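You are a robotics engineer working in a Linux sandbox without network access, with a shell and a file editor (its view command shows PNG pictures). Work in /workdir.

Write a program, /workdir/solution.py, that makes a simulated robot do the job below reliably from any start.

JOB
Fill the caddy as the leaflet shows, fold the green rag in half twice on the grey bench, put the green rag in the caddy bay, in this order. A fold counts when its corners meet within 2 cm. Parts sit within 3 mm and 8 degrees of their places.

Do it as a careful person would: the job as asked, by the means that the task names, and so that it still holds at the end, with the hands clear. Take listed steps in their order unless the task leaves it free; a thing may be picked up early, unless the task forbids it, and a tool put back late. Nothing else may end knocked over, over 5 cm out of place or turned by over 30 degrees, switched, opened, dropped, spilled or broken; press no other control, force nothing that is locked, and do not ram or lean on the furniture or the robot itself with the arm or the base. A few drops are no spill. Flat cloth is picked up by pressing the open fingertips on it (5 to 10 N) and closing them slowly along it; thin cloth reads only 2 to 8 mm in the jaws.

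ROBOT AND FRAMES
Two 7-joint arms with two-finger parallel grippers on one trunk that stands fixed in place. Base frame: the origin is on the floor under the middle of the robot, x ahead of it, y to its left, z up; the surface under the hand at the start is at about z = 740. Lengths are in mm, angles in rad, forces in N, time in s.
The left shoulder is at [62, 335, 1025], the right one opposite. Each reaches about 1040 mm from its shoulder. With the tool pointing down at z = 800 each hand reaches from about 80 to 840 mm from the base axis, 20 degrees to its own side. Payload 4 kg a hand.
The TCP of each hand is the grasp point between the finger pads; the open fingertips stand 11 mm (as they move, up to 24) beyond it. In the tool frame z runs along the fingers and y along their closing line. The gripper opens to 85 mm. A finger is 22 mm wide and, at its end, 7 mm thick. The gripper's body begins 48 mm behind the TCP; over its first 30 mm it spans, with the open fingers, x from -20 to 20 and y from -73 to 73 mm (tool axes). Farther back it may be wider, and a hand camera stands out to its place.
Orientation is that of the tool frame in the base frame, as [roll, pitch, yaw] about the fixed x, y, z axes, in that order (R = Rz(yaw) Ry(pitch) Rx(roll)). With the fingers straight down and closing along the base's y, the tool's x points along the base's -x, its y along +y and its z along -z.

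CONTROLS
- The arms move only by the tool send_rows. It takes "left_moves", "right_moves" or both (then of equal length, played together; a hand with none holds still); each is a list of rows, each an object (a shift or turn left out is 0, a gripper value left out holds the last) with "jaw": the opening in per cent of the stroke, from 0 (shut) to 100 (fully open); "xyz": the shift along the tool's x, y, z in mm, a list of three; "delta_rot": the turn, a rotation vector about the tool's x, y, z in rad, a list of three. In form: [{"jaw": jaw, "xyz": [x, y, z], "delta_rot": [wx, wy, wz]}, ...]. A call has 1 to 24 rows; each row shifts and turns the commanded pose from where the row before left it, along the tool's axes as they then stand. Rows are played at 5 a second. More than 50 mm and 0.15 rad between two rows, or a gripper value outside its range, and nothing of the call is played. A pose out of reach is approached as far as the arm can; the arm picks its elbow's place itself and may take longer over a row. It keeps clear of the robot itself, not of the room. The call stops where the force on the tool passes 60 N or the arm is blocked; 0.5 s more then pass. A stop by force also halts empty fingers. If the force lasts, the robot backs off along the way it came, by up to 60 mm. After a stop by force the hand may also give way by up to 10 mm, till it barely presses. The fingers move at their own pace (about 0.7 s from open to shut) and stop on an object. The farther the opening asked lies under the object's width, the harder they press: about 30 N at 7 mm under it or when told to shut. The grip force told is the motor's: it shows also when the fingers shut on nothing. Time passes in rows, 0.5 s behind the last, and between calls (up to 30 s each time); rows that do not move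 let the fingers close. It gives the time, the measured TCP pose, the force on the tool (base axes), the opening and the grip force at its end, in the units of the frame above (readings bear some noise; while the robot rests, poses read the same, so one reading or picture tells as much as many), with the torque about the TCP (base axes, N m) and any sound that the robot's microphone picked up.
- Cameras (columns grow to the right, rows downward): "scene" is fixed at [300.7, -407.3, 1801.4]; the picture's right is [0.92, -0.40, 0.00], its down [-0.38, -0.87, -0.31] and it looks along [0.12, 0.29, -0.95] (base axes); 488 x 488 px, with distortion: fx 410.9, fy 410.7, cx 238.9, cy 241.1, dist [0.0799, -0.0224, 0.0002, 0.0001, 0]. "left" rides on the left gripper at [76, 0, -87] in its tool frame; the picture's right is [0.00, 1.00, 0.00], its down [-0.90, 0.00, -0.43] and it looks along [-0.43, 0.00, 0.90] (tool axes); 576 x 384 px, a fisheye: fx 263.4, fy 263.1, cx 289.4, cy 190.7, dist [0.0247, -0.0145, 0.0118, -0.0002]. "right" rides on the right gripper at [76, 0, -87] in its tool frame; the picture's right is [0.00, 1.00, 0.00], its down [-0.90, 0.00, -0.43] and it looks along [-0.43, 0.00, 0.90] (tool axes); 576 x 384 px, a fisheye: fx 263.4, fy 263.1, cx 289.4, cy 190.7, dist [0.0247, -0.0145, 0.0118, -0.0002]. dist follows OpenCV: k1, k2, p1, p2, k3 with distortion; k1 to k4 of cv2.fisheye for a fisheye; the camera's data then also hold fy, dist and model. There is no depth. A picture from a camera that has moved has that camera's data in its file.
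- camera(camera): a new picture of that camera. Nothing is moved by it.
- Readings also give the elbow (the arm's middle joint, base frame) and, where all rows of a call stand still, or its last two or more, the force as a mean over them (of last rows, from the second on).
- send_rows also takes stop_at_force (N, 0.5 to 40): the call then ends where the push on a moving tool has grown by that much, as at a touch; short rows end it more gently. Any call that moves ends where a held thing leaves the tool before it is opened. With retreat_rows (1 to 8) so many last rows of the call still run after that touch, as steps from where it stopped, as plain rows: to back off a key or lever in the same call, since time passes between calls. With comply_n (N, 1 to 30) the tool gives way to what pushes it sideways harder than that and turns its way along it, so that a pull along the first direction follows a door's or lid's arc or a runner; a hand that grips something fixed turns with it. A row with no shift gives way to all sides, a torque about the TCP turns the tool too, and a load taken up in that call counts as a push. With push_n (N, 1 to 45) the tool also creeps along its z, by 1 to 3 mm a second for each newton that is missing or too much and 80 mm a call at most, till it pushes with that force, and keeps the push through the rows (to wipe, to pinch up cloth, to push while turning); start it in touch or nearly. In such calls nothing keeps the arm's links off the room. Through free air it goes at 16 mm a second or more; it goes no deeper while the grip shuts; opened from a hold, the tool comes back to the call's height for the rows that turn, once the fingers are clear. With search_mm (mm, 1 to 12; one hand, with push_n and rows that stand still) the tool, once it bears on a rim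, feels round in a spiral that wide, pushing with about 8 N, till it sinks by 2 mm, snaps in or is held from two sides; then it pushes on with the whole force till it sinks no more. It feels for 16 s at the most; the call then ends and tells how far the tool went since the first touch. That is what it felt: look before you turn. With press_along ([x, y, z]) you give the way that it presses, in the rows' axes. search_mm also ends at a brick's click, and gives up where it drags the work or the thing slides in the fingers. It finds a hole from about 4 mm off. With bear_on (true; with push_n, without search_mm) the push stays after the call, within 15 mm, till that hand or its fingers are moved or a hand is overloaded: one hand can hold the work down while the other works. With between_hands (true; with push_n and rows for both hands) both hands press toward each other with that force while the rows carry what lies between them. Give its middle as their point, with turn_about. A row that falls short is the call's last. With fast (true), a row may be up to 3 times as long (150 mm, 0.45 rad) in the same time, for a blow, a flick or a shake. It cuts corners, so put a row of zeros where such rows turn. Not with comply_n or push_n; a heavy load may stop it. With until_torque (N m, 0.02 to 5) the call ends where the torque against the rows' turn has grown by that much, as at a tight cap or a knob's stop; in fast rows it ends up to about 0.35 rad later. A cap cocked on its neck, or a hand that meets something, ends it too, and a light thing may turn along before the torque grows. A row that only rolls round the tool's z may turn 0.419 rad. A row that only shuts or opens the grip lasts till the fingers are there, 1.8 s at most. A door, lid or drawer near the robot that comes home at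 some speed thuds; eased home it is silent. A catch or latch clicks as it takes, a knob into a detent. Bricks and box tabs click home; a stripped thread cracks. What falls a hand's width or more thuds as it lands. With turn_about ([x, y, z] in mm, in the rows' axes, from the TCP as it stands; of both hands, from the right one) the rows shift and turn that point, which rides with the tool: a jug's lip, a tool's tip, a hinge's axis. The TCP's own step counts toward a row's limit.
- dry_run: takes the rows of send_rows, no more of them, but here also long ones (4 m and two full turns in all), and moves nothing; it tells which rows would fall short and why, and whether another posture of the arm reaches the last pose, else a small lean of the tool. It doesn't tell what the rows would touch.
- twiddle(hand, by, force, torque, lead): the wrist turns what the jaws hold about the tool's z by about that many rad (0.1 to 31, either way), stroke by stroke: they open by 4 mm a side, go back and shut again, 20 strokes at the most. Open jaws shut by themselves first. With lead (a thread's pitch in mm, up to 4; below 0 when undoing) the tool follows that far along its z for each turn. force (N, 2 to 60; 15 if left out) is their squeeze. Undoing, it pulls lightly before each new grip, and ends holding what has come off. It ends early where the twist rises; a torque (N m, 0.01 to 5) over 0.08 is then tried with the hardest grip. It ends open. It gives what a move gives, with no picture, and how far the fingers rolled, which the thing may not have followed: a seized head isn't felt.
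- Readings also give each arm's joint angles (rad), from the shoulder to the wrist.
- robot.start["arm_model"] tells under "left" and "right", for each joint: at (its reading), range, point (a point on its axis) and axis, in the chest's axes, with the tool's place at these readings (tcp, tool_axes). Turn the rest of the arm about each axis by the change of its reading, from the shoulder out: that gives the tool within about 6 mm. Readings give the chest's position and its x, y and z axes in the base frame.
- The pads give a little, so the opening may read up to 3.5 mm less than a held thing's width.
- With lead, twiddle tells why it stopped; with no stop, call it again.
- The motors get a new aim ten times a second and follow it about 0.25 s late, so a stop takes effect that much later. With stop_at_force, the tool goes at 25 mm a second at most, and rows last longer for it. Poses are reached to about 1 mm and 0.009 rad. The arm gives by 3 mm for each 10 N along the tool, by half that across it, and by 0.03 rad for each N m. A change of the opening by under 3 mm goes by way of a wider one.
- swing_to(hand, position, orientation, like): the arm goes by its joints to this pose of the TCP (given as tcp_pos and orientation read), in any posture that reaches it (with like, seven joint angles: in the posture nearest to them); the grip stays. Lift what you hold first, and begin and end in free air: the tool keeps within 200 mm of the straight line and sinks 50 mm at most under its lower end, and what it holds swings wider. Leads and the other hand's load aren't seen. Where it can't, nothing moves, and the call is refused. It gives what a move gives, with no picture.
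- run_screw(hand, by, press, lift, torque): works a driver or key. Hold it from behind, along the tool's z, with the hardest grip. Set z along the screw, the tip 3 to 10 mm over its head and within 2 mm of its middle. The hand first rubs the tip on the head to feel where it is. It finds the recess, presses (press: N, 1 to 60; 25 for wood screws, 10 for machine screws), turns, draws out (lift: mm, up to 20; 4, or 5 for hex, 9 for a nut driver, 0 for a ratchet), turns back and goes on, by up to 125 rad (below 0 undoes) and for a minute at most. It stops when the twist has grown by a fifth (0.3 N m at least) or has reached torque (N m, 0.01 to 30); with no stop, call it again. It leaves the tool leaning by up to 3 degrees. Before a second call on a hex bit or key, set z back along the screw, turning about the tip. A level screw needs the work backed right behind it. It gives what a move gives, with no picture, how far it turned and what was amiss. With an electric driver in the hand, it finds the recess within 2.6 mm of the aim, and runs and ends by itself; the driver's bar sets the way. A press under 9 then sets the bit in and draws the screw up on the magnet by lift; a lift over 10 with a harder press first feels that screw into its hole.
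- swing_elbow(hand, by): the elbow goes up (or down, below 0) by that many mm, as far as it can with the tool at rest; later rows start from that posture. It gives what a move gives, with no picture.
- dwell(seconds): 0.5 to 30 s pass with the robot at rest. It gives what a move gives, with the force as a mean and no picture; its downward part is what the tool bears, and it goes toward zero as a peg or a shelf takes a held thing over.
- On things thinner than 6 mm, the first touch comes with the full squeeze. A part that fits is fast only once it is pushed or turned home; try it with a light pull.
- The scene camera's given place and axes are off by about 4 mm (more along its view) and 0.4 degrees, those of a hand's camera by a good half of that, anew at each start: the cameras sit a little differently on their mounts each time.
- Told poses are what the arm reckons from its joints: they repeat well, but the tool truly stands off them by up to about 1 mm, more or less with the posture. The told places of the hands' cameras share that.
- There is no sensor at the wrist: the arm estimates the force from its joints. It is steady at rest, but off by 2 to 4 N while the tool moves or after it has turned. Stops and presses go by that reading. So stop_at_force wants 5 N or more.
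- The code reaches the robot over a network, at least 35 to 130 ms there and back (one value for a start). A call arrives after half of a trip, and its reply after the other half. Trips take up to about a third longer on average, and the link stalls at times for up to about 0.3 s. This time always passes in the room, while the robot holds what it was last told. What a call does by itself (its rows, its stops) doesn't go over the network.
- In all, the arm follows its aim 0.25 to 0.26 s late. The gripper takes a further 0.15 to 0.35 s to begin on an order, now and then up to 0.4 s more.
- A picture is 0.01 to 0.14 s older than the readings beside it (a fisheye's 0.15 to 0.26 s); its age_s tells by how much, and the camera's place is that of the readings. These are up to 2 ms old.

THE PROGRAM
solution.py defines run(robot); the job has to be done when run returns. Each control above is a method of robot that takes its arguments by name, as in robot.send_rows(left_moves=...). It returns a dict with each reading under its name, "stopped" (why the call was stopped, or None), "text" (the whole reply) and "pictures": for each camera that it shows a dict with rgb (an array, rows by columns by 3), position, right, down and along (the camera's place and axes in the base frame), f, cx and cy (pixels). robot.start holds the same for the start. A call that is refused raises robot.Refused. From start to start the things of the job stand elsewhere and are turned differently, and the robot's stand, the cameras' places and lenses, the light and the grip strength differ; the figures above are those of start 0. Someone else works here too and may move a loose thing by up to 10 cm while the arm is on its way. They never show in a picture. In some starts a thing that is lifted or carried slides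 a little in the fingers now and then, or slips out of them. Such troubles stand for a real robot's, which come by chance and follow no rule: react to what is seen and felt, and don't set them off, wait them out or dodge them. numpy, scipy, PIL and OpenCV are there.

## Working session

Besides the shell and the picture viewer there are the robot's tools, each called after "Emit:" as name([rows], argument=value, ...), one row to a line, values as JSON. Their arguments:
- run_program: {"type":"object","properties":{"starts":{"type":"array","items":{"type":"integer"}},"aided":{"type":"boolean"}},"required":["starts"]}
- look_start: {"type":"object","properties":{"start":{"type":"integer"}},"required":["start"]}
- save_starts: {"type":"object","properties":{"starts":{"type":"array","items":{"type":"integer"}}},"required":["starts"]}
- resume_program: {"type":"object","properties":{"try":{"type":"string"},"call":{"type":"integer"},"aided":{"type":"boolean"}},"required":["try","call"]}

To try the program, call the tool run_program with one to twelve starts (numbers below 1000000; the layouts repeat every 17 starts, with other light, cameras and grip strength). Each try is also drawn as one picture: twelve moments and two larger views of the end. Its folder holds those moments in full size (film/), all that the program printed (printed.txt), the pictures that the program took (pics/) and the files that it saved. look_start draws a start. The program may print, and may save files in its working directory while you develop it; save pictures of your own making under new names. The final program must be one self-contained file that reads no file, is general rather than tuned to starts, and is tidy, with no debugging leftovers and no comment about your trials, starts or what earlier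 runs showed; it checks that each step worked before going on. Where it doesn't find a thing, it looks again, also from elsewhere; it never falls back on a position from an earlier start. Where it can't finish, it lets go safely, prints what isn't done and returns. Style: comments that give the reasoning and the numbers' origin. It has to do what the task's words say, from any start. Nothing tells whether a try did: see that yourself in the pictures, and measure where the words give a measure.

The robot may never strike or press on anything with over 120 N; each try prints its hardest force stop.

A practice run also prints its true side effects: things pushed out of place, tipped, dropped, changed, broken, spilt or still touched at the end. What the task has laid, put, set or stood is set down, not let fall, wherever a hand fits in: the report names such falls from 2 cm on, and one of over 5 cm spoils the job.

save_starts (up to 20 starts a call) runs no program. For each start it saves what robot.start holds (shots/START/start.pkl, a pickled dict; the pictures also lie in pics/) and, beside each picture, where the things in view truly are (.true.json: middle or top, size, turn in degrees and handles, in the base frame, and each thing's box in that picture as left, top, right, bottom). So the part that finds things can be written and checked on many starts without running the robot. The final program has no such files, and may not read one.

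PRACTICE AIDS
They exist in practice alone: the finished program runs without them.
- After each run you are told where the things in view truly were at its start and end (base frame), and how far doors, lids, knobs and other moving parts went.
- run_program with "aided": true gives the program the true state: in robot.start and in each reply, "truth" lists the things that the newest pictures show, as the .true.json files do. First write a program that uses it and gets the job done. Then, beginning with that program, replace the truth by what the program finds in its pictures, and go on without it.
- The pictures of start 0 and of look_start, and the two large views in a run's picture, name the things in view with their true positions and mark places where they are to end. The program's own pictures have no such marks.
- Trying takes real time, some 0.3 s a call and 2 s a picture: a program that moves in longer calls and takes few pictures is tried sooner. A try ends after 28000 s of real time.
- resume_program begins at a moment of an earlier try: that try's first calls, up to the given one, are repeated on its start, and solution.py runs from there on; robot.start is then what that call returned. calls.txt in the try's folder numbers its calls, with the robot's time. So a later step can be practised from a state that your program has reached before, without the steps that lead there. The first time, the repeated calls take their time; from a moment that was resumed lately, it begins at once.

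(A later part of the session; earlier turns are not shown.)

```bash
cd /workdir/dev; wc -l *.py *.sh; cat p10_geom.py
```

```text
     1 arm.py
    15 data.py
    43 dbg.py
    17 dbg_parts.py
    33 dbg_rag.py
    10 env.py
    35 fake.py
    28 layouts.py
    13 lg.py
    16 mont.py
   199 p10_geom.py
   339 p20_motion.py
   217 p30_sight.py
   171 p35_things.py
   133 p38_site.py
   224 p40_parts.py
   648 p50_rag.py
   178 r2.py
    14 sum.py
    14 t_fold2.py
    33 t_guard.py
     6 t_parts.py
    37 t_rag.py
    20 t_scoop.py
    21 t_site.py
    10 t_stow.py
    27 t_survey.py
    22 tops.py
    26 util.py
     1 var.py
     2 mk.sh
     1 var.sh
  2554 total
import contextlib
import functools
import itertools

import cv2
import numpy as np
from scipy import ndimage
from scipy.optimize import least_squares
from scipy.spatial.transform import Rotation

AHEAD, LEFT, UP = np.eye(3)
BENCH = 740.0  # height of the bench top, as the task tells it


# ---------------------------------------------------------------- geometry

def unit(v):
    v = np.asarray(v, float)
    return v / max(np.linalg.norm(v), 1e-12)


def norm(v):
    return float(np.linalg.norm(v))


def wrap(angle):
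    return (angle + np.pi) % (2 * np.pi) - np.pi


def heading(angle):
    return np.array([np.cos(angle), np.sin(angle), 0.0])


def angle_of(v):
    return float(np.arctan2(v[1], v[0]))


def at_height(p, z):
    return np.array([p[0], p[1], z], float)


def turn(rotvec):
    return cv2.Rodrigues(np.asarray(rotvec, float))[0]


def rotvec_of(R):
    return Rotation.from_matrix(R).as_rotvec()


def tool_down(side, lean=0.0, roll=0.0):
    """Tool axes with the fingers down and the camera towards heading `side`.

    `lean` tips the wrist towards the camera's side, `roll` towards tool y.
    """
    x = heading(side)
    R = np.column_stack([x, np.cross(-UP, x), -UP])
    return R @ turn([0, -lean, 0]) @ turn([roll, 0, 0])


class View:
    """One picture with its lens model."""

    def __init__(self, pic, mount=np.zeros(6)):
        self.rgb = np.ascontiguousarray(pic["rgb"])
        self.h, self.w = self.rgb.shape[:2]
        u, _, vt = np.linalg.svd(np.column_stack([pic["right"], pic["down"], pic["along"]]))
        self.told = np.array(pic["position"], float), u @ vt
        self.remount(mount)
        self.f = np.array([pic["f"], pic.get("fy", pic["f"])], float)
        self.c = np.array([pic["cx"], pic["cy"]], float)
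        self.fisheye = pic.get("model") == "fisheye"
        self.k = np.array(pic.get("dist", np.zeros(5)), float)
        # 1 where the room shows: inside the lens's circle and not behind the robot.
        self.clear = (cv2.blur(self.rgb.max(2), (5, 5)) > 3).astype(np.float32)

    def remount(self, mount):
        """Correct the told place by a shift and a turn in the camera's own axes."""
        pos, R = self.told
        self.pos, self.R = pos + R @ mount[:3], R @ turn(mount[3:])

    def _bend(self, t):
        k, s = self.k, t * t
        if self.fisheye:
            return t * (1 + s * (k[0] + s * (k[1] + s * (k[2] + s * k[3]))))
        return t * (1 + s * (k[0] + s * (k[1] + s * k[4])))

    def project(self, points):
        q = (np.asarray(points, float) - self.pos) @ self.R
        r = np.maximum(np.hypot(q[..., 0], q[..., 1]), 1e-9)
        t = np.minimum(np.arctan2(r, q[..., 2]), 1.6 if self.fisheye else 1.1)
        t = self._bend(t if self.fisheye else np.tan(t))
        return q[..., :2] * (t / r)[..., None] * self.f + self.c

    def rays(self, pixels):
        m = (np.asarray(pixels, float) - self.c) / self.f
        r = np.maximum(np.hypot(m[..., 0], m[..., 1]), 1e-9)
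        t = r.copy()
        for _ in range(6):
            t = t * r / self._bend(t)
        t = t if self.fisheye else np.arctan(t)
        d = np.concatenate([m * (np.sin(t) / r)[..., None], np.cos(t)[..., None]], -1)
        return d @ self.R.T

    def on_plane(self, pixels, z):
        d = self.rays(pixels)
        return self.pos + d * ((z - self.pos[2]) / np.minimum(d[..., 2], -1e-3))[..., None]

    def hide(self, balls, margin=10):
        """Mark what balls (x, y, z, radius) cover, and a margin (px) round it."""
        for ball in balls:
            ray = ball[:3] - self.pos
            if ray @ self.R[:, 2] > 0.35 * norm(ray) and norm(ray) > 1.5 * ball[3]:
                radius = self.f[0] * np.arcsin(ball[3] / norm(ray)) + margin
                cv2.circle(self.clear, self.project(ball[:3]).astype(int).tolist(), int(radius), 0, -1)

    def smooth(self):
        return cv2.GaussianBlur(self.rgb.astype(np.float32), (0, 0), 0.7)

    def tone(self):
        """Colour against the bench's: log ratios red/green and blue/green, and log brightness.

        Cast and exposure differ from camera to camera and the light falls off
        across the bench, so brightness is taken against the bench nearby.
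        """
        red, green, blue = np.moveaxis(np.log(self.smooth + 40), 2, 0)
        tone = np.dstack([red - green, blue - green, (red + green + blue) / 3])
        spots = self.on_plane(np.dstack(np.meshgrid(np.arange(0, self.w, 4), np.arange(0, self.h, 4))), BENCH)
        small = tone[::4, ::4]
        bench = (np.abs(spots[..., :2] - [540, -120]) < [190, 500]).all(2) & (self.clear[::4, ::4] > 0)
        grey = np.array([0, 0, 5.1])
        for within in ([0.13, 0.16, 0.6], [0.06, 0.07, 0.45], [0.04, 0.05, 0.35]):
            like = bench & (np.abs(small - grey) < within).all(2)
            grey = np.median(small[like], axis=0) if like.sum() > 30 else grey
        weight = like.astype(np.float32)
        light = cv2.GaussianBlur(weight * (small[..., 2] - grey[2]), (0, 0), 12)
        light /= cv2.GaussianBlur(weight, (0, 0), 12) + 0.01
        tone[..., 2] -= cv2.resize(light, (self.w, self.h))
        return (tone - grey).astype(np.float32)


def sample(image, pixels):
    """Bilinear values of an image at an array of (column, row) places."""
    pixels = np.asarray(pixels, np.float32)
    flat = pixels.reshape(-1, 2)
    width = 1024  # cv2.remap takes no map side of 32767 or more
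    padded = np.zeros(((len(flat) // width + 1) * width, 2), np.float32)
    padded[:len(flat)] = flat
    out = cv2.remap(image, padded.reshape(-1, width, 2), None, cv2.INTER_LINEAR)
    out = out.reshape((-1,) + image.shape[2:])[:len(flat)]
    return out.reshape(pixels.shape[:-1] + image.shape[2:])


class Arm:
    """Kinematics of one arm from the model that the robot tells."""

    def __init__(self, model, chest, chest_axes):
        C = np.array(chest_axes, float).T
        self.q0 = np.array(model["at"], float)
        self.range = np.array(model["range"], float)
        self.points = np.array(model["point"], float) @ C.T + chest
        self.axes = np.array([unit(a) for a in model["axis"]]) @ C.T
        self.tcp = C @ np.array(model["tcp"], float) + chest
        u, _, vt = np.linalg.svd(C @ np.array(model["tool_axes"], float).T)
        self.tool = u @ vt

    def forward(self, q):
        """TCP, tool axes, and each joint's point and axis."""
        R, t = np.eye(3), np.zeros(3)
        points, axes = np.empty((7, 3)), np.empty((7, 3))
        for i in range(7):
            points[i], axes[i] = R @ self.points[i] + t, R @ self.axes[i]
            step = turn(axes[i] * (q[i] - self.q0[i]))
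            R, t = step @ R, step @ (t - points[i]) + points[i]
        return R @ self.tcp + t, R @ self.tool, points, axes

    def solve(self, p, R, q, upright=0.0, steps=40):
        """Joint angles near q for a pose, or None.

        With `upright` the spare freedom is used to raise the elbow.
        """
        q = np.array(q, float)
        low, high = self.range[:, 0] + 0.04, self.range[:, 1] - 0.04
        for i in range(steps):
            at, axes_at, points, axes = self.forward(q)
            error = np.concatenate([(p - at) / 300, cv2.Rodrigues(R @ axes_at.T)[0].ravel()])
            free = upright if i < steps - 8 else 0.0
            if norm(error) < 1e-3 and not free:
                return q
            J = np.vstack([np.cross(axes, at - points).T / 300, axes.T])
            inverse = J.T @ np.linalg.inv(J @ J.T + 1e-3 * np.eye(6))
            dq = inverse @ error
            if free:
                rise = np.zeros(7)
                rise[:3] = np.cross(axes[:3], points[3] - points[:3])[:, 2] / 300
                dq += free * (np.eye(7) - inverse @ J) @ rise
            q = np.clip(q + dq * min(1.0, 0.4 / max(np.abs(dq).max(), 1e-9)), low, high)
        return None
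```

```bash
cd /workdir/dev; cat p20_motion.py
```

```text
# --------------------------------------------------------------- obstacles

class Box:
    def __init__(self, foot, size, axes=np.eye(3)):
        self.half, self.axes = np.array(size, float) / 2, axes
        self.middle = foot + axes[:, 2] * self.half[2]

    def distance(self, points):
        d = np.abs((points - self.middle) @ self.axes) - self.half
        return np.linalg.norm(np.maximum(d, 0), axis=-1) + np.minimum(d.max(-1), 0)


class Rod:
    def __init__(self, foot, axis, length, radius):
        self.axis, self.half, self.radius = axis, length / 2, radius
        self.middle = foot + axis * self.half

    def distance(self, points):
        along = (points - self.middle) @ self.axis
        out = np.linalg.norm(points - self.middle - along[..., None] * self.axis, axis=-1)
        a, b = np.abs(along) - self.half, out - self.radius
        return np.hypot(np.maximum(a, 0), np.maximum(b, 0)) + np.minimum(np.maximum(a, b), 0)


class Room:
    """What is known to stand about, as named lists of solids."""

    def __init__(self):
        self.solids = {}

    def gap(self, balls, touching=()):
        """Least distance of balls (x, y, z, radius) from the solids, and whose it is."""
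        gaps = [(float((solid.distance(balls[..., :3]) - balls[..., 3]).min()), name)
                for name, solids in self.solids.items() if name not in touching
                for solid in solids]
        return min(gaps, default=(np.inf, None))


# ------------------------------------------------------------------ motion

class Trouble(Exception):
    """A step went wrong in a way that calls for a new look and a new try."""


class Blocked(Trouble):
    """A move cannot be made; nothing has moved."""


def toward(way, angle):
    """The level rotation vector that tips fingers which point down towards a way."""
    return np.cross(way, UP) * angle


def split_pose(R):
    """Tool axes as (level rotation vector that tips the tool, camera side)."""
    axis = np.cross(-UP, R[:, 2])
    tip = unit(axis) * np.arctan2(norm(axis), -R[2, 2])
    return tip, angle_of(turn(-tip) @ R[:, 0])


def join_pose(tip, side):
    return turn(tip) @ tool_down(side)


def finger_length(width):
    """How far the fingertips stand beyond the TCP: 11 mm open, 24 mm shut, on an arc."""
    return float(np.interp(width, [0, 20, 42, 65, 85], [24.5, 24, 22.5, 18, 11]))


def gripper_balls(width):
    """The hand as balls (x, y, z, radius) in the tool frame, fingers first."""
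    end, y = finger_length(width), width / 2
    half = [(x, y + 3.5, end - d, 3.5) for x in (-7.5, 0, 7.5) for d in (3.5, 11, 19, 27, 35)]
    for x in (-7, 7):  # the links bulge outwards behind the 38 mm long pads
        half += [(x, y + 8, end - 46, 9), (x, y + 17, end - 61, 13), (x, y / 2 + 35, end - 78, 14),
                 (x, 54, -78, 17)]
    half += [(0, 24, -68, 20), (56, 25, -153, 29)]
    body = [(0, 0, -68, 20), (0, 0, -108, 41), (0, 0, -145, 41), (0, 0, -185, 39),
            (0, 0, -225, 39), (0, 0, -265, 41), (0, 0, -310, 48),
            (83, 0, -100, 21), (55, 0, -115, 20), (56, 0, -153, 29), (-45, 0, -104, 21)]
    half = np.array(half, float)
    return np.vstack([half, half * [1, -1, 1, 1], body])


class Goal:
    """A pose that a hand passes, with the speed (mm/s), opening and clearance of the way there."""

    def __init__(self, p, R=None, jaw=None, speed=220.0, clearance=None):
        self.p, self.R, self.jaw, self.speed = np.array(p, float), R, jaw, speed
        self.clearance = clearance


class Hand:
    STROKE = 85.0
    UPPER, FORE, WRIST = 420.8, 314.4, 309.5  # link lengths of the told arm model
    SHUT = finger_length(0)

    def __init__(self, rig, name):
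        self.rig, self.name = rig, name
        start = rig.robot.start
        self.arm = Arm(start["arm_model"][name], np.array(start["chest position"]),
                       start["chest axes"])
        self.shoulder = self.arm.points[1]
        self.mount = np.zeros(6)  # how its camera sits off the told place
        self.load = np.empty((0, 4))  # what it holds, as balls in the tool frame

    def read(self, key):
        return np.array(self.rig.readings[f"{self.name}_{key}"], float)

    p = property(lambda self: self.read("tcp_pos"))
    R = property(lambda self: Rotation.from_euler("xyz", self.read("orientation")).as_matrix())
    q = property(lambda self: self.read("joint angles"))
    force = property(lambda self: self.read("force"))
    width = property(lambda self: float(self.read("gripper_width")))
    tip = property(lambda self: self.p + self.SHUT * self.R[:, 2])
    side = property(lambda self: split_pose(self.R)[1])

    def bearing(self, p):
        return angle_of(np.asarray(p) - self.shoulder)

    def elbow(self, wrist):
        """The elbow's highest place for a place of the wrist."""
        line = wrist - self.shoulder
        d = np.clip(norm(line), 150, self.UPPER + self.FORE - 1)
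        along = (d * d + self.UPPER ** 2 - self.FORE ** 2) / (2 * d)
        u = unit(line)
        return self.shoulder + along * u + np.sqrt(self.UPPER ** 2 - along ** 2) * unit(UP - u[2] * u)

    def ease(self, p, R):
        """Least margin (rad) that the elbow-up posture keeps at a pose.

        Outside it the wrist flips over or a joint meets its stop (the told
        ranges, less a little), and the arm then swings its elbow into the room.
        """
        wrist = p - self.WRIST * R[:, 2]
        line = wrist - self.shoulder
        if not 200 < norm(line) < self.UPPER + self.FORE - 1:
            return -1.0
        elbow = self.elbow(wrist)
        along = unit(wrist - elbow)
        across = heading(angle_of(line) + np.pi / 2)
        fold = np.arccos(along @ unit(elbow - self.shoulder))
        bend = np.arccos(np.clip(R[:, 2] @ along, -1, 1))
        swivel = np.arctan2(R[:, 2] @ across, R[:, 2] @ np.cross(across, along))
        roll = np.arctan2(along @ R[:, 1], along @ R[:, 0])
        return float(min(fold - 0.4, 2.4 - fold, bend - 0.25, 1.97 - bend, 1.5 - abs(swivel),
                         2.75 - abs(roll), (norm(line[:2]) - 130) / 200))

    def posture(self, p, R):
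        """The elbow-up joint angles for a pose, or None if it is out of reach."""
        seed = [self.arm.axes[0, 2] * self.bearing(p - self.WRIST * R[:, 2]),
                0.6, 0.0, 1.3, 0.0, 1.2, 0.0]
        _, axes, _, joint_axes = self.arm.forward(seed)
        seed[6] = np.sign(joint_axes[6, 2]) * wrap(split_pose(R)[1] - split_pose(axes)[1])
        return self.arm.solve(p, R, seed, upright=0.5)

    def balls(self, p=None, R=None, width=None):
        """Hand and arm as balls in the base frame; as they stand, if no pose is given."""
        now = p is None
        p, R = (self.p, self.R) if now else (p, R)
        hand = np.vstack([gripper_balls(self.width if width is None else width), self.load])
        hand[:, :3] = p + hand[:, :3] @ R.T
        wrist = p - self.WRIST * R[:, 2]
        elbow = self.read("elbow") if now else self.elbow(wrist)
        return np.vstack([hand, np.linspace([*wrist, 46], [*elbow, 50], 8),
                          np.linspace([*elbow, 52], [*self.shoulder, 52], 9)])

    def least_lean(self, place, side, along=None, tilt=np.zeros(3)):
        """The most upright pose with this camera side that the arm takes easily.

        `place` gives the TCP for given tool axes. The tool is tipped by `tilt`
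        and leans in the upright plane of heading `along` (else of the shoulder).
        """
        along = self.bearing(place(tool_down(side))) if along is None else along
        for lean in sorted(np.arange(-0.9, 0.91, 0.03), key=abs):
            R = join_pose(tilt + toward(heading(along), lean), side)
            if self.ease(place(R), R) > 0.08:
                return place(R), R
        raise Blocked(f"the {self.name} hand cannot reach {np.round(place(tool_down(side)))}")

    def tip_at(self, point, side=None, speed=200.0, jaw=None, **leaning):
        """The goal that brings the shut fingertips to a point."""
        pose = self.least_lean(lambda R: point - self.SHUT * R[:, 2],
                               self.side if side is None else side, **leaning)
        return Goal(*pose, jaw=jaw, speed=speed)

    def shifted(self, by, speed=200.0, jaw=None):
        """The goal that shifts the fingertips and turns the tool no more than it must."""
        try:
            return self.tip_at(self.tip + by, speed=speed, jaw=jaw, tilt=split_pose(self.R)[0])
        except Blocked:
            return Goal(self.p + by, jaw=jaw, speed=speed)

    def aim(self, target, distance, side):
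        """The goal from which the camera sees a target clear of the fingers."""
        camera, sight = np.array([76, 0, -87.0]), np.array([-np.sin(0.1), 0, np.cos(0.1)])
        return Goal(*self.least_lean(lambda R: target - R @ (camera + distance * sight), side))

    def legs(self, goals):
        """Start and end of each leg as (place, tip, side).

        Turns go round the way that keeps the last joint off its stops, which
        lie where the camera faces the shoulder.
        """
        q = self.q
        _, R, _, axes = self.arm.forward(np.append(q[:6], 0.0))
        mid = self.bearing(self.p) + wrap(split_pose(R)[1] - self.bearing(self.p))
        wound = mid - q[6] * float(axes[6] @ R[:, 2])
        last = (self.p, split_pose(self.R)[0], wound + wrap(self.side - wound))
        out = []
        for goal in goals:
            tip, side = last[1:]
            if goal.R is not None:
                tip, side = split_pose(goal.R)
                mid = self.bearing(goal.p - self.WRIST * goal.R[:, 2])
                near = last[2] + wrap(side - last[2])
                side = near if abs(near - last[2]) < 0.3 else mid + wrap(side - mid)
            out.append((last, (goal.p, tip, side)))
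            last = out[-1][1]
        return out

    def go(self, *goals, **options):
        return self.rig.go({self: goals}, **options)

    def travel(self, goal, jaw=None):
        """Go to a goal by the lowest way that is free: up, across and down."""
        start, base = self.p, max(self.p[2], goal.p[2])
        inner = (start + goal.p) / 2 * [1, 0.7, 0]  # room to turn in, away from the wall
        for detour, rise in itertools.product((False, True), (0, 35, 80, 130, 190)):
            stops = [(inner, self.R), (inner, goal.R)] * detour + [(goal.p, goal.R)]
            route = [Goal(at_height(start, base + rise), speed=150)]
            route += [Goal(at_height(p, base + rise), R, jaw, clearance=12) for p, R in stops]
            with contextlib.suppress(Blocked):
                return self.go(*route, Goal(goal.p, goal.R, speed=120))
        raise Blocked(f"the {self.name} hand finds no way to {np.round(goal.p)}")

    def view(self, target, distance, sides):
        """Look at a target with the camera on the first of these sides that can be reached."""
        for side in sides:
            with contextlib.suppress(Blocked):
                self.travel(self.aim(target, distance, side))
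                return self.look()
        raise Blocked(f"the {self.name} hand cannot look at {np.round(target)}")

    def grip(self, width):
        return self.rig.send({self: [{"jaw": 100 * width / self.STROKE}]})

    def look(self):
        self.rig.wait(0.5)  # a picture is up to 0.26 s older than its pose
        view = View(self.rig.call("camera", camera=self.name)["pictures"][self.name], self.mount)
        for hand in self.rig.hands:
            view.hide(hand.balls()[:len(gripper_balls(0)) if hand is self else None])
        return view


class Rig:
    """The robot: both hands, the latest readings and what it knows of the room."""

    def __init__(self, robot):
        self.robot = robot
        self.readings = dict(robot.start)
        self.left, self.right = Hand(self, "left"), Hand(self, "right")
        self.hands = (self.left, self.right)
        self.room = Room()

    def call(self, control, **arguments):
        try:
            reply = getattr(self.robot, control)(**arguments)
        except self.robot.Refused as refusal:
            raise Trouble(f"{control} was refused: {refusal}") from None
        self.readings.update(reply)
        return reply

    def wait(self, seconds):
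        self.call("dwell", seconds=seconds)

    def send(self, rows, **options):
        """Play rows, 24 to a call; gives the reason of a stop, or None."""
        for i in range(0, max(map(len, rows.values())), 24):
            moves = {hand.name + "_moves": r[i:i + 24] for hand, r in rows.items()}
            stopped = self.call("send_rows", **moves, **options)["stopped"]
            if stopped:
                return stopped
        return None

    def gap(self, poses, touching=()):
        """Least clearance, and from what, with hands at poses {hand: (p, R, width)}."""
        a, b = (hand.balls(*poses.get(hand, ())) for hand in self.hands)
        between = np.linalg.norm(a[:, None, :3] - b[:, :3], axis=2) - a[:, None, 3] - b[:, 3]
        moving = np.vstack([balls for hand, balls in zip(self.hands, (a, b)) if hand in poses])
        return min((float(between.min()) - 10, "other arm"), self.room.gap(moving, touching))

    def path(self, plan):
        """Row by row, poses {hand: (p, R, width)} through goals, and the clearance asked there."""
        legs = {hand: hand.legs(goals) for hand, goals in plan.items()}
        width = {hand: hand.width for hand in plan}
        for i in range(len(next(iter(plan.values())))):
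            count = 1
            for hand, goals in plan.items():
                a, b = legs[hand][i]
                turning = np.hypot(norm(b[1] - a[1]), b[2] - a[2])
                step = min(goals[i].speed / 5, 48.0)  # 5 rows a second, 50 mm and 0.15 rad a row
                count = max(count, int(np.ceil(max(norm(b[0] - a[0]) / step, turning / 0.125))))
                width[hand] = width[hand] if goals[i].jaw is None else goals[i].jaw
            for t in np.arange(1, count + 1) / count:
                poses = {}
                for hand in plan:
                    p, tip, side = (a + t * (b - a) for a, b in zip(*legs[hand][i]))
                    poses[hand] = (p, join_pose(tip, side), width[hand])
                yield poses, next(iter(plan.values()))[i].clearance

    def rows(self, plan, touching=()):
        """The rows for a plan; raises Blocked if hand or arm would hit something on it."""
        before = {hand: (hand.p, hand.R, hand.width) for hand in plan}
        least = min(self.gap(before, touching)[0] - 1, 0)
        rows = {hand: [] for hand in plan}
        for poses, clearance in self.path(plan):
            gap, name = self.gap(poses, touching)
            if gap < (least if clearance is None else clearance):
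                raise Blocked(f"the way is blocked by the {name}")
            for hand, (p, R, width) in poses.items():
                p0, R0, width0 = before[hand]
                row = {"xyz": (R0.T @ (p - p0)).tolist(), "delta_rot": rotvec_of(R0.T @ R).tolist()}
                if width != width0:
                    row["jaw"] = 100 * width / Hand.STROKE
                rows[hand].append(row)
            before = poses
        return rows

    def go(self, plan, touching=(), **options):
        """Lead one or both hands through their goals; gives the reason of a stop asked for."""
        stopped = self.send(self.rows(plan, touching), **options)
        if stopped and "stop_at_force" not in options:
            raise Trouble(stopped)
        if not stopped and any(norm(hand.p - goals[-1].p) > 25 for hand, goals in plan.items()):
            raise Trouble("a move fell short")
        return stopped
```

```bash
cd /workdir/dev; cat p30_sight.py p35_things.py
```

```text
# ------------------------------------------------------ finding rigid things

# Each paint's tone (see View.tone) and how far light and shade spread it.
PAINTS = {
    "white": ([0.04, -0.03, 0.42], [0.06, 0.07, 0.22]),
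    "grey": ([0.0, -0.01, -0.35], [0.03, 0.05, 0.25]),
    "brown": ([0.26, -0.18, -0.82], [0.08, 0.1, 0.2]),
    "orange": ([0.5, -0.44, -0.38], [0.11, 0.17, 0.25]),
    "yellow": ([0.21, -0.7, -0.43], [0.07, 0.2, 0.3]),
    "black": ([0.05, -0.04, -0.87], [0.05, 0.1, 0.22]),
    "red": ([0.7, -0.29, -0.6], [0.15, 0.12, 0.25]),
    "bristle": ([0.27, -0.38, -0.55], [0.07, 0.11, 0.22]),
    "hollow": ([0.05, -0.09, -0.62], [0.04, 0.1, 0.28]),
    "wood": ([0.15, -0.22, 0.08], [0.04, 0.07, 0.2]),
    "print": ([0.2, -0.41, -0.46], [0.05, 0.09, 0.2]),
    "bore": ([0.19, -0.32, -0.85], [0.05, 0.13, 0.3]),
}
PAINT = {name: i for i, name in enumerate(PAINTS)}


def unlikeness(view):
    """For each paint, how many spreads each pixel is from it; NaN where nothing shows."""
    maps = np.array([np.linalg.norm((view.tone - np.float32(tone)) / np.float32(spread), axis=2)
                     for tone, spread in PAINTS.values()])
    maps[:, view.clear == 0] = np.nan
    maps[:, [0, -1]] = maps[:, :, [0, -1]] = np.nan
    return maps


def marks(points, tangents, inward, paint):
    """Rows that describe edge points: place, the edge's way, the way into the paint, the paint."""
    rows = np.empty((len(points), 10))
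    rows[:, :3], rows[:, 3:6], rows[:, 6:9], rows[:, 9] = points, tangents, inward, paint
    return rows


def spokes(angles):
    return np.column_stack([np.cos(angles), np.sin(angles), 0 * angles])


class Flat:
    """A shape whose edges show alike from all sides: rims and straight borders."""

    def __init__(self):
        self.rows = []

    def border(self, a, b, inward, paint, step=14):
        way = np.subtract(b, a)
        self.rows.append(marks(np.linspace(a, b, int(norm(way) / step) + 2), way, inward, PAINT[paint]))

    def bore(self, middle, radius):
        u = spokes(np.linspace(0, 2 * np.pi, int(radius) + 6, endpoint=False))
        self.rows.append(marks(middle + radius * u, np.cross(UP, u), -u, PAINT["bore"]))

    def edges(self, eye):
        return np.vstack(self.rows)


class Lathe:
    """A round shape, given from its foot up as (height, radius, paint of the face before)."""

    def __init__(self, *profile):
        self.corners = np.array([(0, 0)] + [(r, h) for h, r, _ in profile], float)
        self.paints = [PAINT.get(paint) for _, _, paint in profile]
        self.radius, self.height = self.corners.max(0)

    def edges(self, eye):
        """The circles between two paints and the outline, as far as they show from an eye."""
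        faces = np.diff(self.corners, axis=0)
        pixel = norm(eye - UP * self.height / 2) / 263  # in mm; 263 is the lens's focal length
        rows = [np.empty((0, 10))]
        for k, (r, h) in enumerate(self.corners[1:-1]):
            convex = faces[k, 0] * faces[k + 1, 1] > faces[k, 1] * faces[k + 1, 0]
            count = int(np.clip(1.5 * r / pixel, 8, 28))
            u = spokes(angle_of(eye) + np.linspace(0, 2 * np.pi, count, endpoint=False))
            points = r * u + h * UP
            sight = (eye - points) / np.linalg.norm(eye - points, axis=1)[:, None]
            shown = [(dh * (sight * u).sum(1) - dr * sight[:, 2]) / pixel for dr, dh in faces[k:k + 2]]
            for own, other in ((0, 1), (1, 0)):
                paint, (dr, dh) = self.paints[k + own], faces[k + own] * (own - other)
                edge = np.where(shown[other] > 0, paint != self.paints[k + other], convex) & (shown[own] > 2)
                if paint is not None:
                    rows.append(marks(points, u[:, [1, 0, 2]] * [-1, 1, 0], dr * u + dh * UP, paint)[edge])
        for (r, h), (dr, dh), paint in zip(self.corners, faces, self.paints):
            grazing = (r + dr / max(dh, 1e-6) * (eye[2] - h)) / max(norm(eye[:2]), 1e-6)
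            count = int(min(dh * norm(unit(eye)[:2]) / pixel / 3, 12))
            if paint is not None and abs(grazing) < 1 and count > 0:
                t = (np.arange(count)[:, None] + 0.5) / count
                for u in (heading(angle_of(eye) + way * np.arccos(grazing)) for way in (1, -1)):
                    rows.append(marks((r + t * dr) * u + (h + t * dh) * UP, dr * u + dh * UP, -u, paint))
        return np.vstack(rows)


def trace(view, shape, R, t):
    """A shape's edge points in its own frame, a pixel's step inwards from each, and the paints."""
    points, tangents, inward, paints = np.split(shape.edges((view.pos - t) @ R), [3, 6, 9], axis=1)
    rays = t + points @ R.T - view.pos
    across = np.cross(tangents @ R.T, rays)
    across *= np.sign((across * (inward @ R.T)).sum(1, keepdims=True))
    size = np.linalg.norm(rays, axis=1) / np.maximum(np.linalg.norm(across, axis=1), 1e-9) / view.f[0]
    return points, across * size[:, None], paints[:, 0].astype(int)


def contrast(view, points, steps, paints):
    """From 0 to 1, how clearly each paint ends at its point; NaN where that does not show."""
    def at(places):
        pixels = np.clip(view.project(places) + 0.5, 0, [view.w - 1, view.h - 1]).astype(int)
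        return unlikeness(view)[paints, pixels[..., 1], pixels[..., 0]]

    inner, outer = at(points + steps), at(points - steps)
    return np.clip((outer - inner) / 1.2, 0, 1) * np.clip(3.5 - inner, 0, 1)


def evidence(views, shape, R, places, slack=1.6):
    """From 0 to 1, how well a shape shows at each place, give or take `slack` pixels.

    Every paint has to show, which tells like shapes apart. What is hidden
    counts as weak evidence, so that a sliver in view proves nothing.
    """
    places = np.reshape(places, (-1, 3))
    sums = np.zeros((2, len(PAINTS), len(places)))
    for view in views:
        points, steps, paints = trace(view, shape, R, places.mean(0))
        values = contrast(view, places[:, None] + points @ R.T, slack * steps, paints)
        for paint in set(paints):
            own = values[:, paints == paint]
            sums[:, paint] += np.nansum(own, axis=1), np.where(np.isnan(own), 0.12, 1).sum(1)
    weights = np.sqrt(sums[1]) + 1e-9
    return np.exp((weights * np.log((sums[0] + 0.3) / (sums[1] + 3))).sum(0) / weights.sum(0))


def sightings(view, shape, R, t, reach):
    """The edges found within `reach` pixels of a shape's own.

    Gives the shape's points and, in the camera's axes, the planes that they lie in.
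    """
    points, steps, paints = trace(view, shape, R, t)
    shifts = np.arange(-reach - 1, reach + 1.1, 0.25)
    lines = (t + points @ R.T)[:, None] + shifts[:, None] * steps[:, None]
    profile = sample(view.smooth, view.project(lines))
    jump = np.linalg.norm(profile[:, 8:] - profile[:, :-8], axis=2)
    right = contrast(view, lines[:, 4:-4], 1.6 * steps[:, None], paints[:, None]) > 0.25
    peak = right[:, 1:-1] & (jump[:, 1:-1] >= np.maximum(jump[:, 2:], jump[:, :-2]))
    best = np.argmax(jump[:, 1:-1] * peak * (1 - 0.5 * (shifts[5:-5] / reach) ** 2), axis=1)
    rays = lines[np.arange(len(best)), best + 5] - view.pos
    planes = steps - rays * ((steps * rays).sum(1) / (rays * rays).sum(1))[:, None]
    planes /= np.linalg.norm(planes, axis=1)[:, None]
    return points[peak.any(1)], planes[peak.any(1)] @ view.R


def fit(views, shape, pose, spread, reaches=(4, 2.5, 2)):
    """The numbers x for which `pose(x)`, axes and place, lays a shape onto its edges.

    They start at zero and are expected within `spread`. `pose` may also remount the views.
    """
    def misses(x):
        R, t = pose(x)
        rays = [(t + points @ R.T - view.pos) @ view.R for view, (points, _) in zip(views, found)]
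        return np.concatenate([263 * (ray * planes).sum(1) / np.linalg.norm(ray, axis=1)
                               for ray, (_, planes) in zip(rays, found)] + [x / spread])

    x = np.zeros(len(spread))
    for reach in reaches:
        found = [sightings(view, shape, *pose(x), reach) for view in views]
        x = least_squares(misses, x, loss="cauchy", f_scale=reach / 3, x_scale=spread, max_nfev=20).x
    pose(x)
    return x


def lattice(middle, reach, step):
    """Places on a level grid round a middle."""
    x, y = (np.arange(-(r // step), r // step + 1) * step for r in np.broadcast_to(reach, 2))
    return middle + np.array([(a, b, 0.0) for a in x for b in y])


def search(views, shape, turns, places, slack=1.6):
    """The best of all turns at all places, as (evidence, axes, place)."""
    scores = np.array([evidence(views, shape, R, places, slack) for R in turns])
    i, j = np.unravel_index(np.argmax(scores), scores.shape)
    return float(scores[i, j]), turns[i], places[j]


def settle(views, shape, R, t):
    """Fit a thing that rests on the bench; gives (evidence, axes, place)."""
    def pose(x):
        return turn(UP * x[2]) @ R, t + [x[0], x[1], 0]

    R, t = pose(fit(views, shape, pose, np.array([10, 10, 0.1])))
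    return float(evidence(views, shape, R, t)[0]), R, t


def hunt(views, shape, middle, reach, yaws):
    """Find a large thing that rests on the bench, first roughly and then finely."""
    places = lattice(at_height(middle, BENCH), reach, 12)
    rough = [search(views, shape, [turn(UP * yaw)], places, 4.5) for yaw in yaws]
    fine = [search(views, shape, [turn(UP * a) @ R for a in np.linspace(-0.06, 0.06, 7)],
                   lattice(t, 12, 3), 2)
            for _, R, t in sorted(rough, key=lambda find: -find[0])[:4]]
    return settle(views, shape, *max(fine, key=lambda find: find[0])[1:])


def bench_edge(view, start, way, along):
    """How far from `start` the bench ends: the first step in brightness that runs all `along`."""
    steps = np.arange(450.0)
    pixels = view.project(start + steps[:, None, None] * way + np.linspace(0, 1, 60)[:, None] * along)
    light = sample(view.smooth, pixels).mean(2) + 20
    seen = sample(view.clear, pixels) > 0.99
    jump = (light[6:] - light[:-6]) * seen[6:] * seen[:-6]
    low, high = np.percentile(jump / light[3:-3], [30, 70], axis=1)
    found = np.maximum(low, -high) > 0.05  # the bench's own stains stay under 0.02
    if not found.any():
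        raise Trouble("the bench's edge is not in view")
    first = np.argmax(found)
    return first + 3 + np.argmax(np.abs(np.median(jump[first:first + 10], axis=1)))


# ------------------------------------------------------------- the things

class Caddy:
    """The caddy: x runs from the deck with the holes to the bay. Sizes are from close pictures."""

    DECK, FLOOR, RIM = 24.0, 6.0, 34.0
    HOLES = {"grey bottle": (-136, 66, 12.8), "brown bottle": (-136, 0, 12.8),
             "orange bottle": (-136, -66, 12.8), "brush": (-56, -4, 4.55),
             "cup": (-78, 48, 22.3), "jar": (-78, -48, 18.3)}

    def __init__(self, R, t):
        self.R, self.t = R, t

    @classmethod
    def shape(cls, filled=()):
        shape = Flat()
        for name, (x, y, radius) in cls.HOLES.items():
            if name not in filled:
                shape.bore(np.array([x, y, cls.DECK]), radius)
        shape.border([-165, -98, cls.DECK], [-165, 98, cls.DECK], AHEAD, "wood")
        shape.border([165, -98, cls.RIM], [165, 98, cls.RIM], -AHEAD, "wood", 28)
        for y in (-105, 105):
            shape.border([-158, y, cls.DECK], [-50, y, cls.DECK], -y * LEFT, "wood")
            shape.border([-25, y, cls.RIM], [158, y, cls.RIM], -y * LEFT, "wood", 28)
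        return shape

    def point(self, x, y, z=0.0):
        return self.t + self.R @ [x, y, z]

    def hole(self, name):
        """The middle of a hole's mouth."""
        return self.point(*self.HOLES[name][:2], self.DECK)

    yaw = property(lambda self: angle_of(self.R[:, 0]))
    bay = property(lambda self: self.point(62, 0, self.FLOOR))
    left = property(lambda self: self.t[1] + np.abs(self.R[1]) @ [165, 105, 0])

    def solids(self):
        def box(x, y, *size):
            return Box(self.point(x, y), size, self.R)

        return {"deck": [box(-103, 0, 124, 210, self.DECK)], "bay": [box(62, 0, 206, 210, self.FLOOR)],
                "caddy's wall": [box(x, 0, 7, 210, self.RIM) for x in (-37.5, 161.5)]
                + [box(62, y, 206, 7, self.RIM) for y in (-101.5, 101.5)]}


# The leaflet is an A3 sheet that leans back; its frame lies at the middle of its foot.
LEAFLET_UP = unit([134, 0, 265])


def leaflet_shape():
    """The sheet's borders and those of the two brown drawings at its foot."""
    def spot(right, up):
        return up * LEAFLET_UP - right * LEFT

    shape = Flat()
    for paint, corners in (("white", [(-210, 100), (-210, 0), (210, 0), (210, 100)]),
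                           ("print", [(20, 110), (20, 15), (182, 15), (182, 110)]),
                           ("print", [(-190, 85), (-160, 17), (-12, 57)])):
        for a, b in zip(corners, corners[1:]):
            shape.border(spot(*a), spot(*b), spot(a[1] - b[1], b[0] - a[0]), paint, 22)
    return shape


def board_shape():
    shape = Flat()
    corners = np.array([[-95, -65, 8], [95, -65, 8], [95, 65, 8], [-95, 65, 8]])
    for a, b in zip(corners, np.roll(corners, -1, axis=0)):
        shape.border(a, b, np.cross(UP, b - a), "wood")
    return shape


def bottle(paint):
    return Lathe((0, 11, paint), (1.5, 12.5, paint), (21.7, 12.5, paint), (32, 12.5, "white"),
                 (47, 12.5, paint), (52, 8, paint), (65, 8, "white"), (65, 4, "white"), (78, 3, "white"),
                 (78, 0, "white"))


# In the leaflet's order: step 2 is the bottles, step 3 the rest.
SHAPES = {
    "grey bottle": bottle("grey"),
    "brown bottle": bottle("brown"),
    "orange bottle": bottle("orange"),
    "brush": Lathe((0, 4.25, None), (20, 4.25, None), (99.5, 4.25, "red"), (120, 4.3, None),
                   (128, 5, "bristle"), (135, 4, "bristle"), (141, 1.5, "bristle"), (141, 0, "bristle")),
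    "cup": Lathe((0, 20, "white"), (2, 22, "white"), (56, 22, "white"), (56, 18.7, "white"),
                 (56, 0, "hollow")),
    "jar": Lathe((0, 16.5, "yellow"), (1.5, 18, "yellow"), (32, 18, "yellow"), (32, 17.6, "yellow"),
                 (41.5, 17.6, "black"), (41.5, 0, "black")),
}


def axes_along(axis):
    """The smallest turn that takes the upright to an axis."""
    return turn(unit(np.cross(UP, axis)) * np.arccos(np.clip(axis[2], -1, 1)))


class Part:
    """One of the things that go into the caddy, and where it was last seen."""

    BOARD = 8.0  # some stand on the bottle board, which is so thick
    SEEN, SURE = 0.33, 0.45  # evidence; chance likenesses on the bench stay under 0.3

    def __init__(self, name):
        self.name, self.shape = name, SHAPES[name]
        self.foot, self.axis = None, UP

    middle = property(lambda self: self.foot + self.axis * self.shape.height / 2)
    tilt = property(lambda self: float(np.arccos(np.clip(self.axis[2], -1, 1))))

    def solids(self):
        corners = self.shape.corners
        return [Rod(self.foot + h0 * self.axis, self.axis, h1 - h0, max(r0, r1))
                for (r0, h0), (r1, h1) in zip(corners, corners[1:]) if h1 > h0]

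    def leads(self, views, allowed):
        """Lines of sight to patches of the part's paints, with each paint's height on the part."""
        heights = (self.shape.corners[1:, 1] + self.shape.corners[:-1, 1]) / 2
        for view, paint in itertools.product(views, set(self.shape.paints) - {None, PAINT["grey"]}):
            height = np.median(heights[np.equal(self.shape.paints, paint)])
            like = np.exp(-np.nan_to_num(unlikeness(view)[paint], nan=9) ** 2 / 3)
            size = 263 * min(self.shape.radius, 10) / (view.pos[2] - BENCH) / 2
            patch = cv2.GaussianBlur(like, (0, 0), size) - cv2.GaussianBlur(like, (0, 0), 5 * size)
            rows, columns = np.nonzero((patch == ndimage.maximum_filter(patch, 15)) & (patch > 0.08))
            pixels = np.column_stack([columns, rows])[np.argsort(-patch[rows, columns])]
            for pixel in pixels[allowed(view.on_plane(pixels, BENCH + height))][:6]:
                yield view, pixel, height

    def refine(self, views, foot, R, spread, reaches=(5, 3.5, 2.5, 2)):
        """Fit the part near a pose; gives (evidence, foot, axis).

        `spread` is how far its middle may be off along the axes R, and turned about the first two.
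        """
        half = self.shape.height / 2

        def pose(x):
            axes = R @ turn([x[3], x[4], 0])
            return axes, foot + R @ (x[:3] + half * UP) - half * axes[:, 2]

        axes, place = pose(fit(views, self.shape, pose, np.array(spread), reaches))
        return float(evidence(views, self.shape, axes, place)[0]), place, axes[:, 2]

    def best_fit(self, views, allowed, axes, ground):
        """The best fit of the part along any of these axes, on a ground of about that height."""
        finds, tried = [], []
        for (view, pixel, height), axis in itertools.product(self.leads(views, allowed), axes):
            rest = ground + self.shape.radius * norm(axis[:2])
            foot = view.on_plane(pixel, rest + height * axis[2]) - height * axis
            if all(norm(foot - p) > 9 or axis is not u for p, u in tried):
                tried.append((foot, axis))
                finds.append(search(views, self.shape, [axes_along(axis)], lattice(foot, 18, 3), 2))
        fits = [self.refine(views, t, R, [6, 6, 6, 0.15, 0.15])
                for _, R, t in sorted(finds, key=lambda find: -find[0])[:4]]
        return max([(0.0, None, UP)] + [f for f in fits if allowed(f[1])], key=lambda f: f[0])

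    def find(self, views, allowed):
        """Look for the part standing, then lying, then on the caddy's deck; tells if it was found."""
        lying = list(spokes(np.arange(14) * np.pi / 7))
        best = (0.0, None, UP)
        if self.foot is not None:
            best = self.refine(views, self.foot, axes_along(self.axis), [6, 6, 6, 0.15, 0.15])
        for axes, ground in (([UP], 4), (lying, 4), ([UP] + lying, Caddy.DECK)):
            if best[0] < self.SURE:
                best = max(best, self.best_fit(views, allowed, axes, BENCH + ground), key=lambda f: f[0])
        self.foot, self.axis = best[1:] if best[0] > self.SEEN else (None, UP)
        if self.foot is not None and self.tilt < 0.11 and self.foot[2] < BENCH + 2 * self.BOARD:
            level = BENCH + self.BOARD * (self.foot[2] > BENCH + self.BOARD / 2)
            self.foot, self.axis = at_height(self.middle, level), UP
        return self.foot is not None
```

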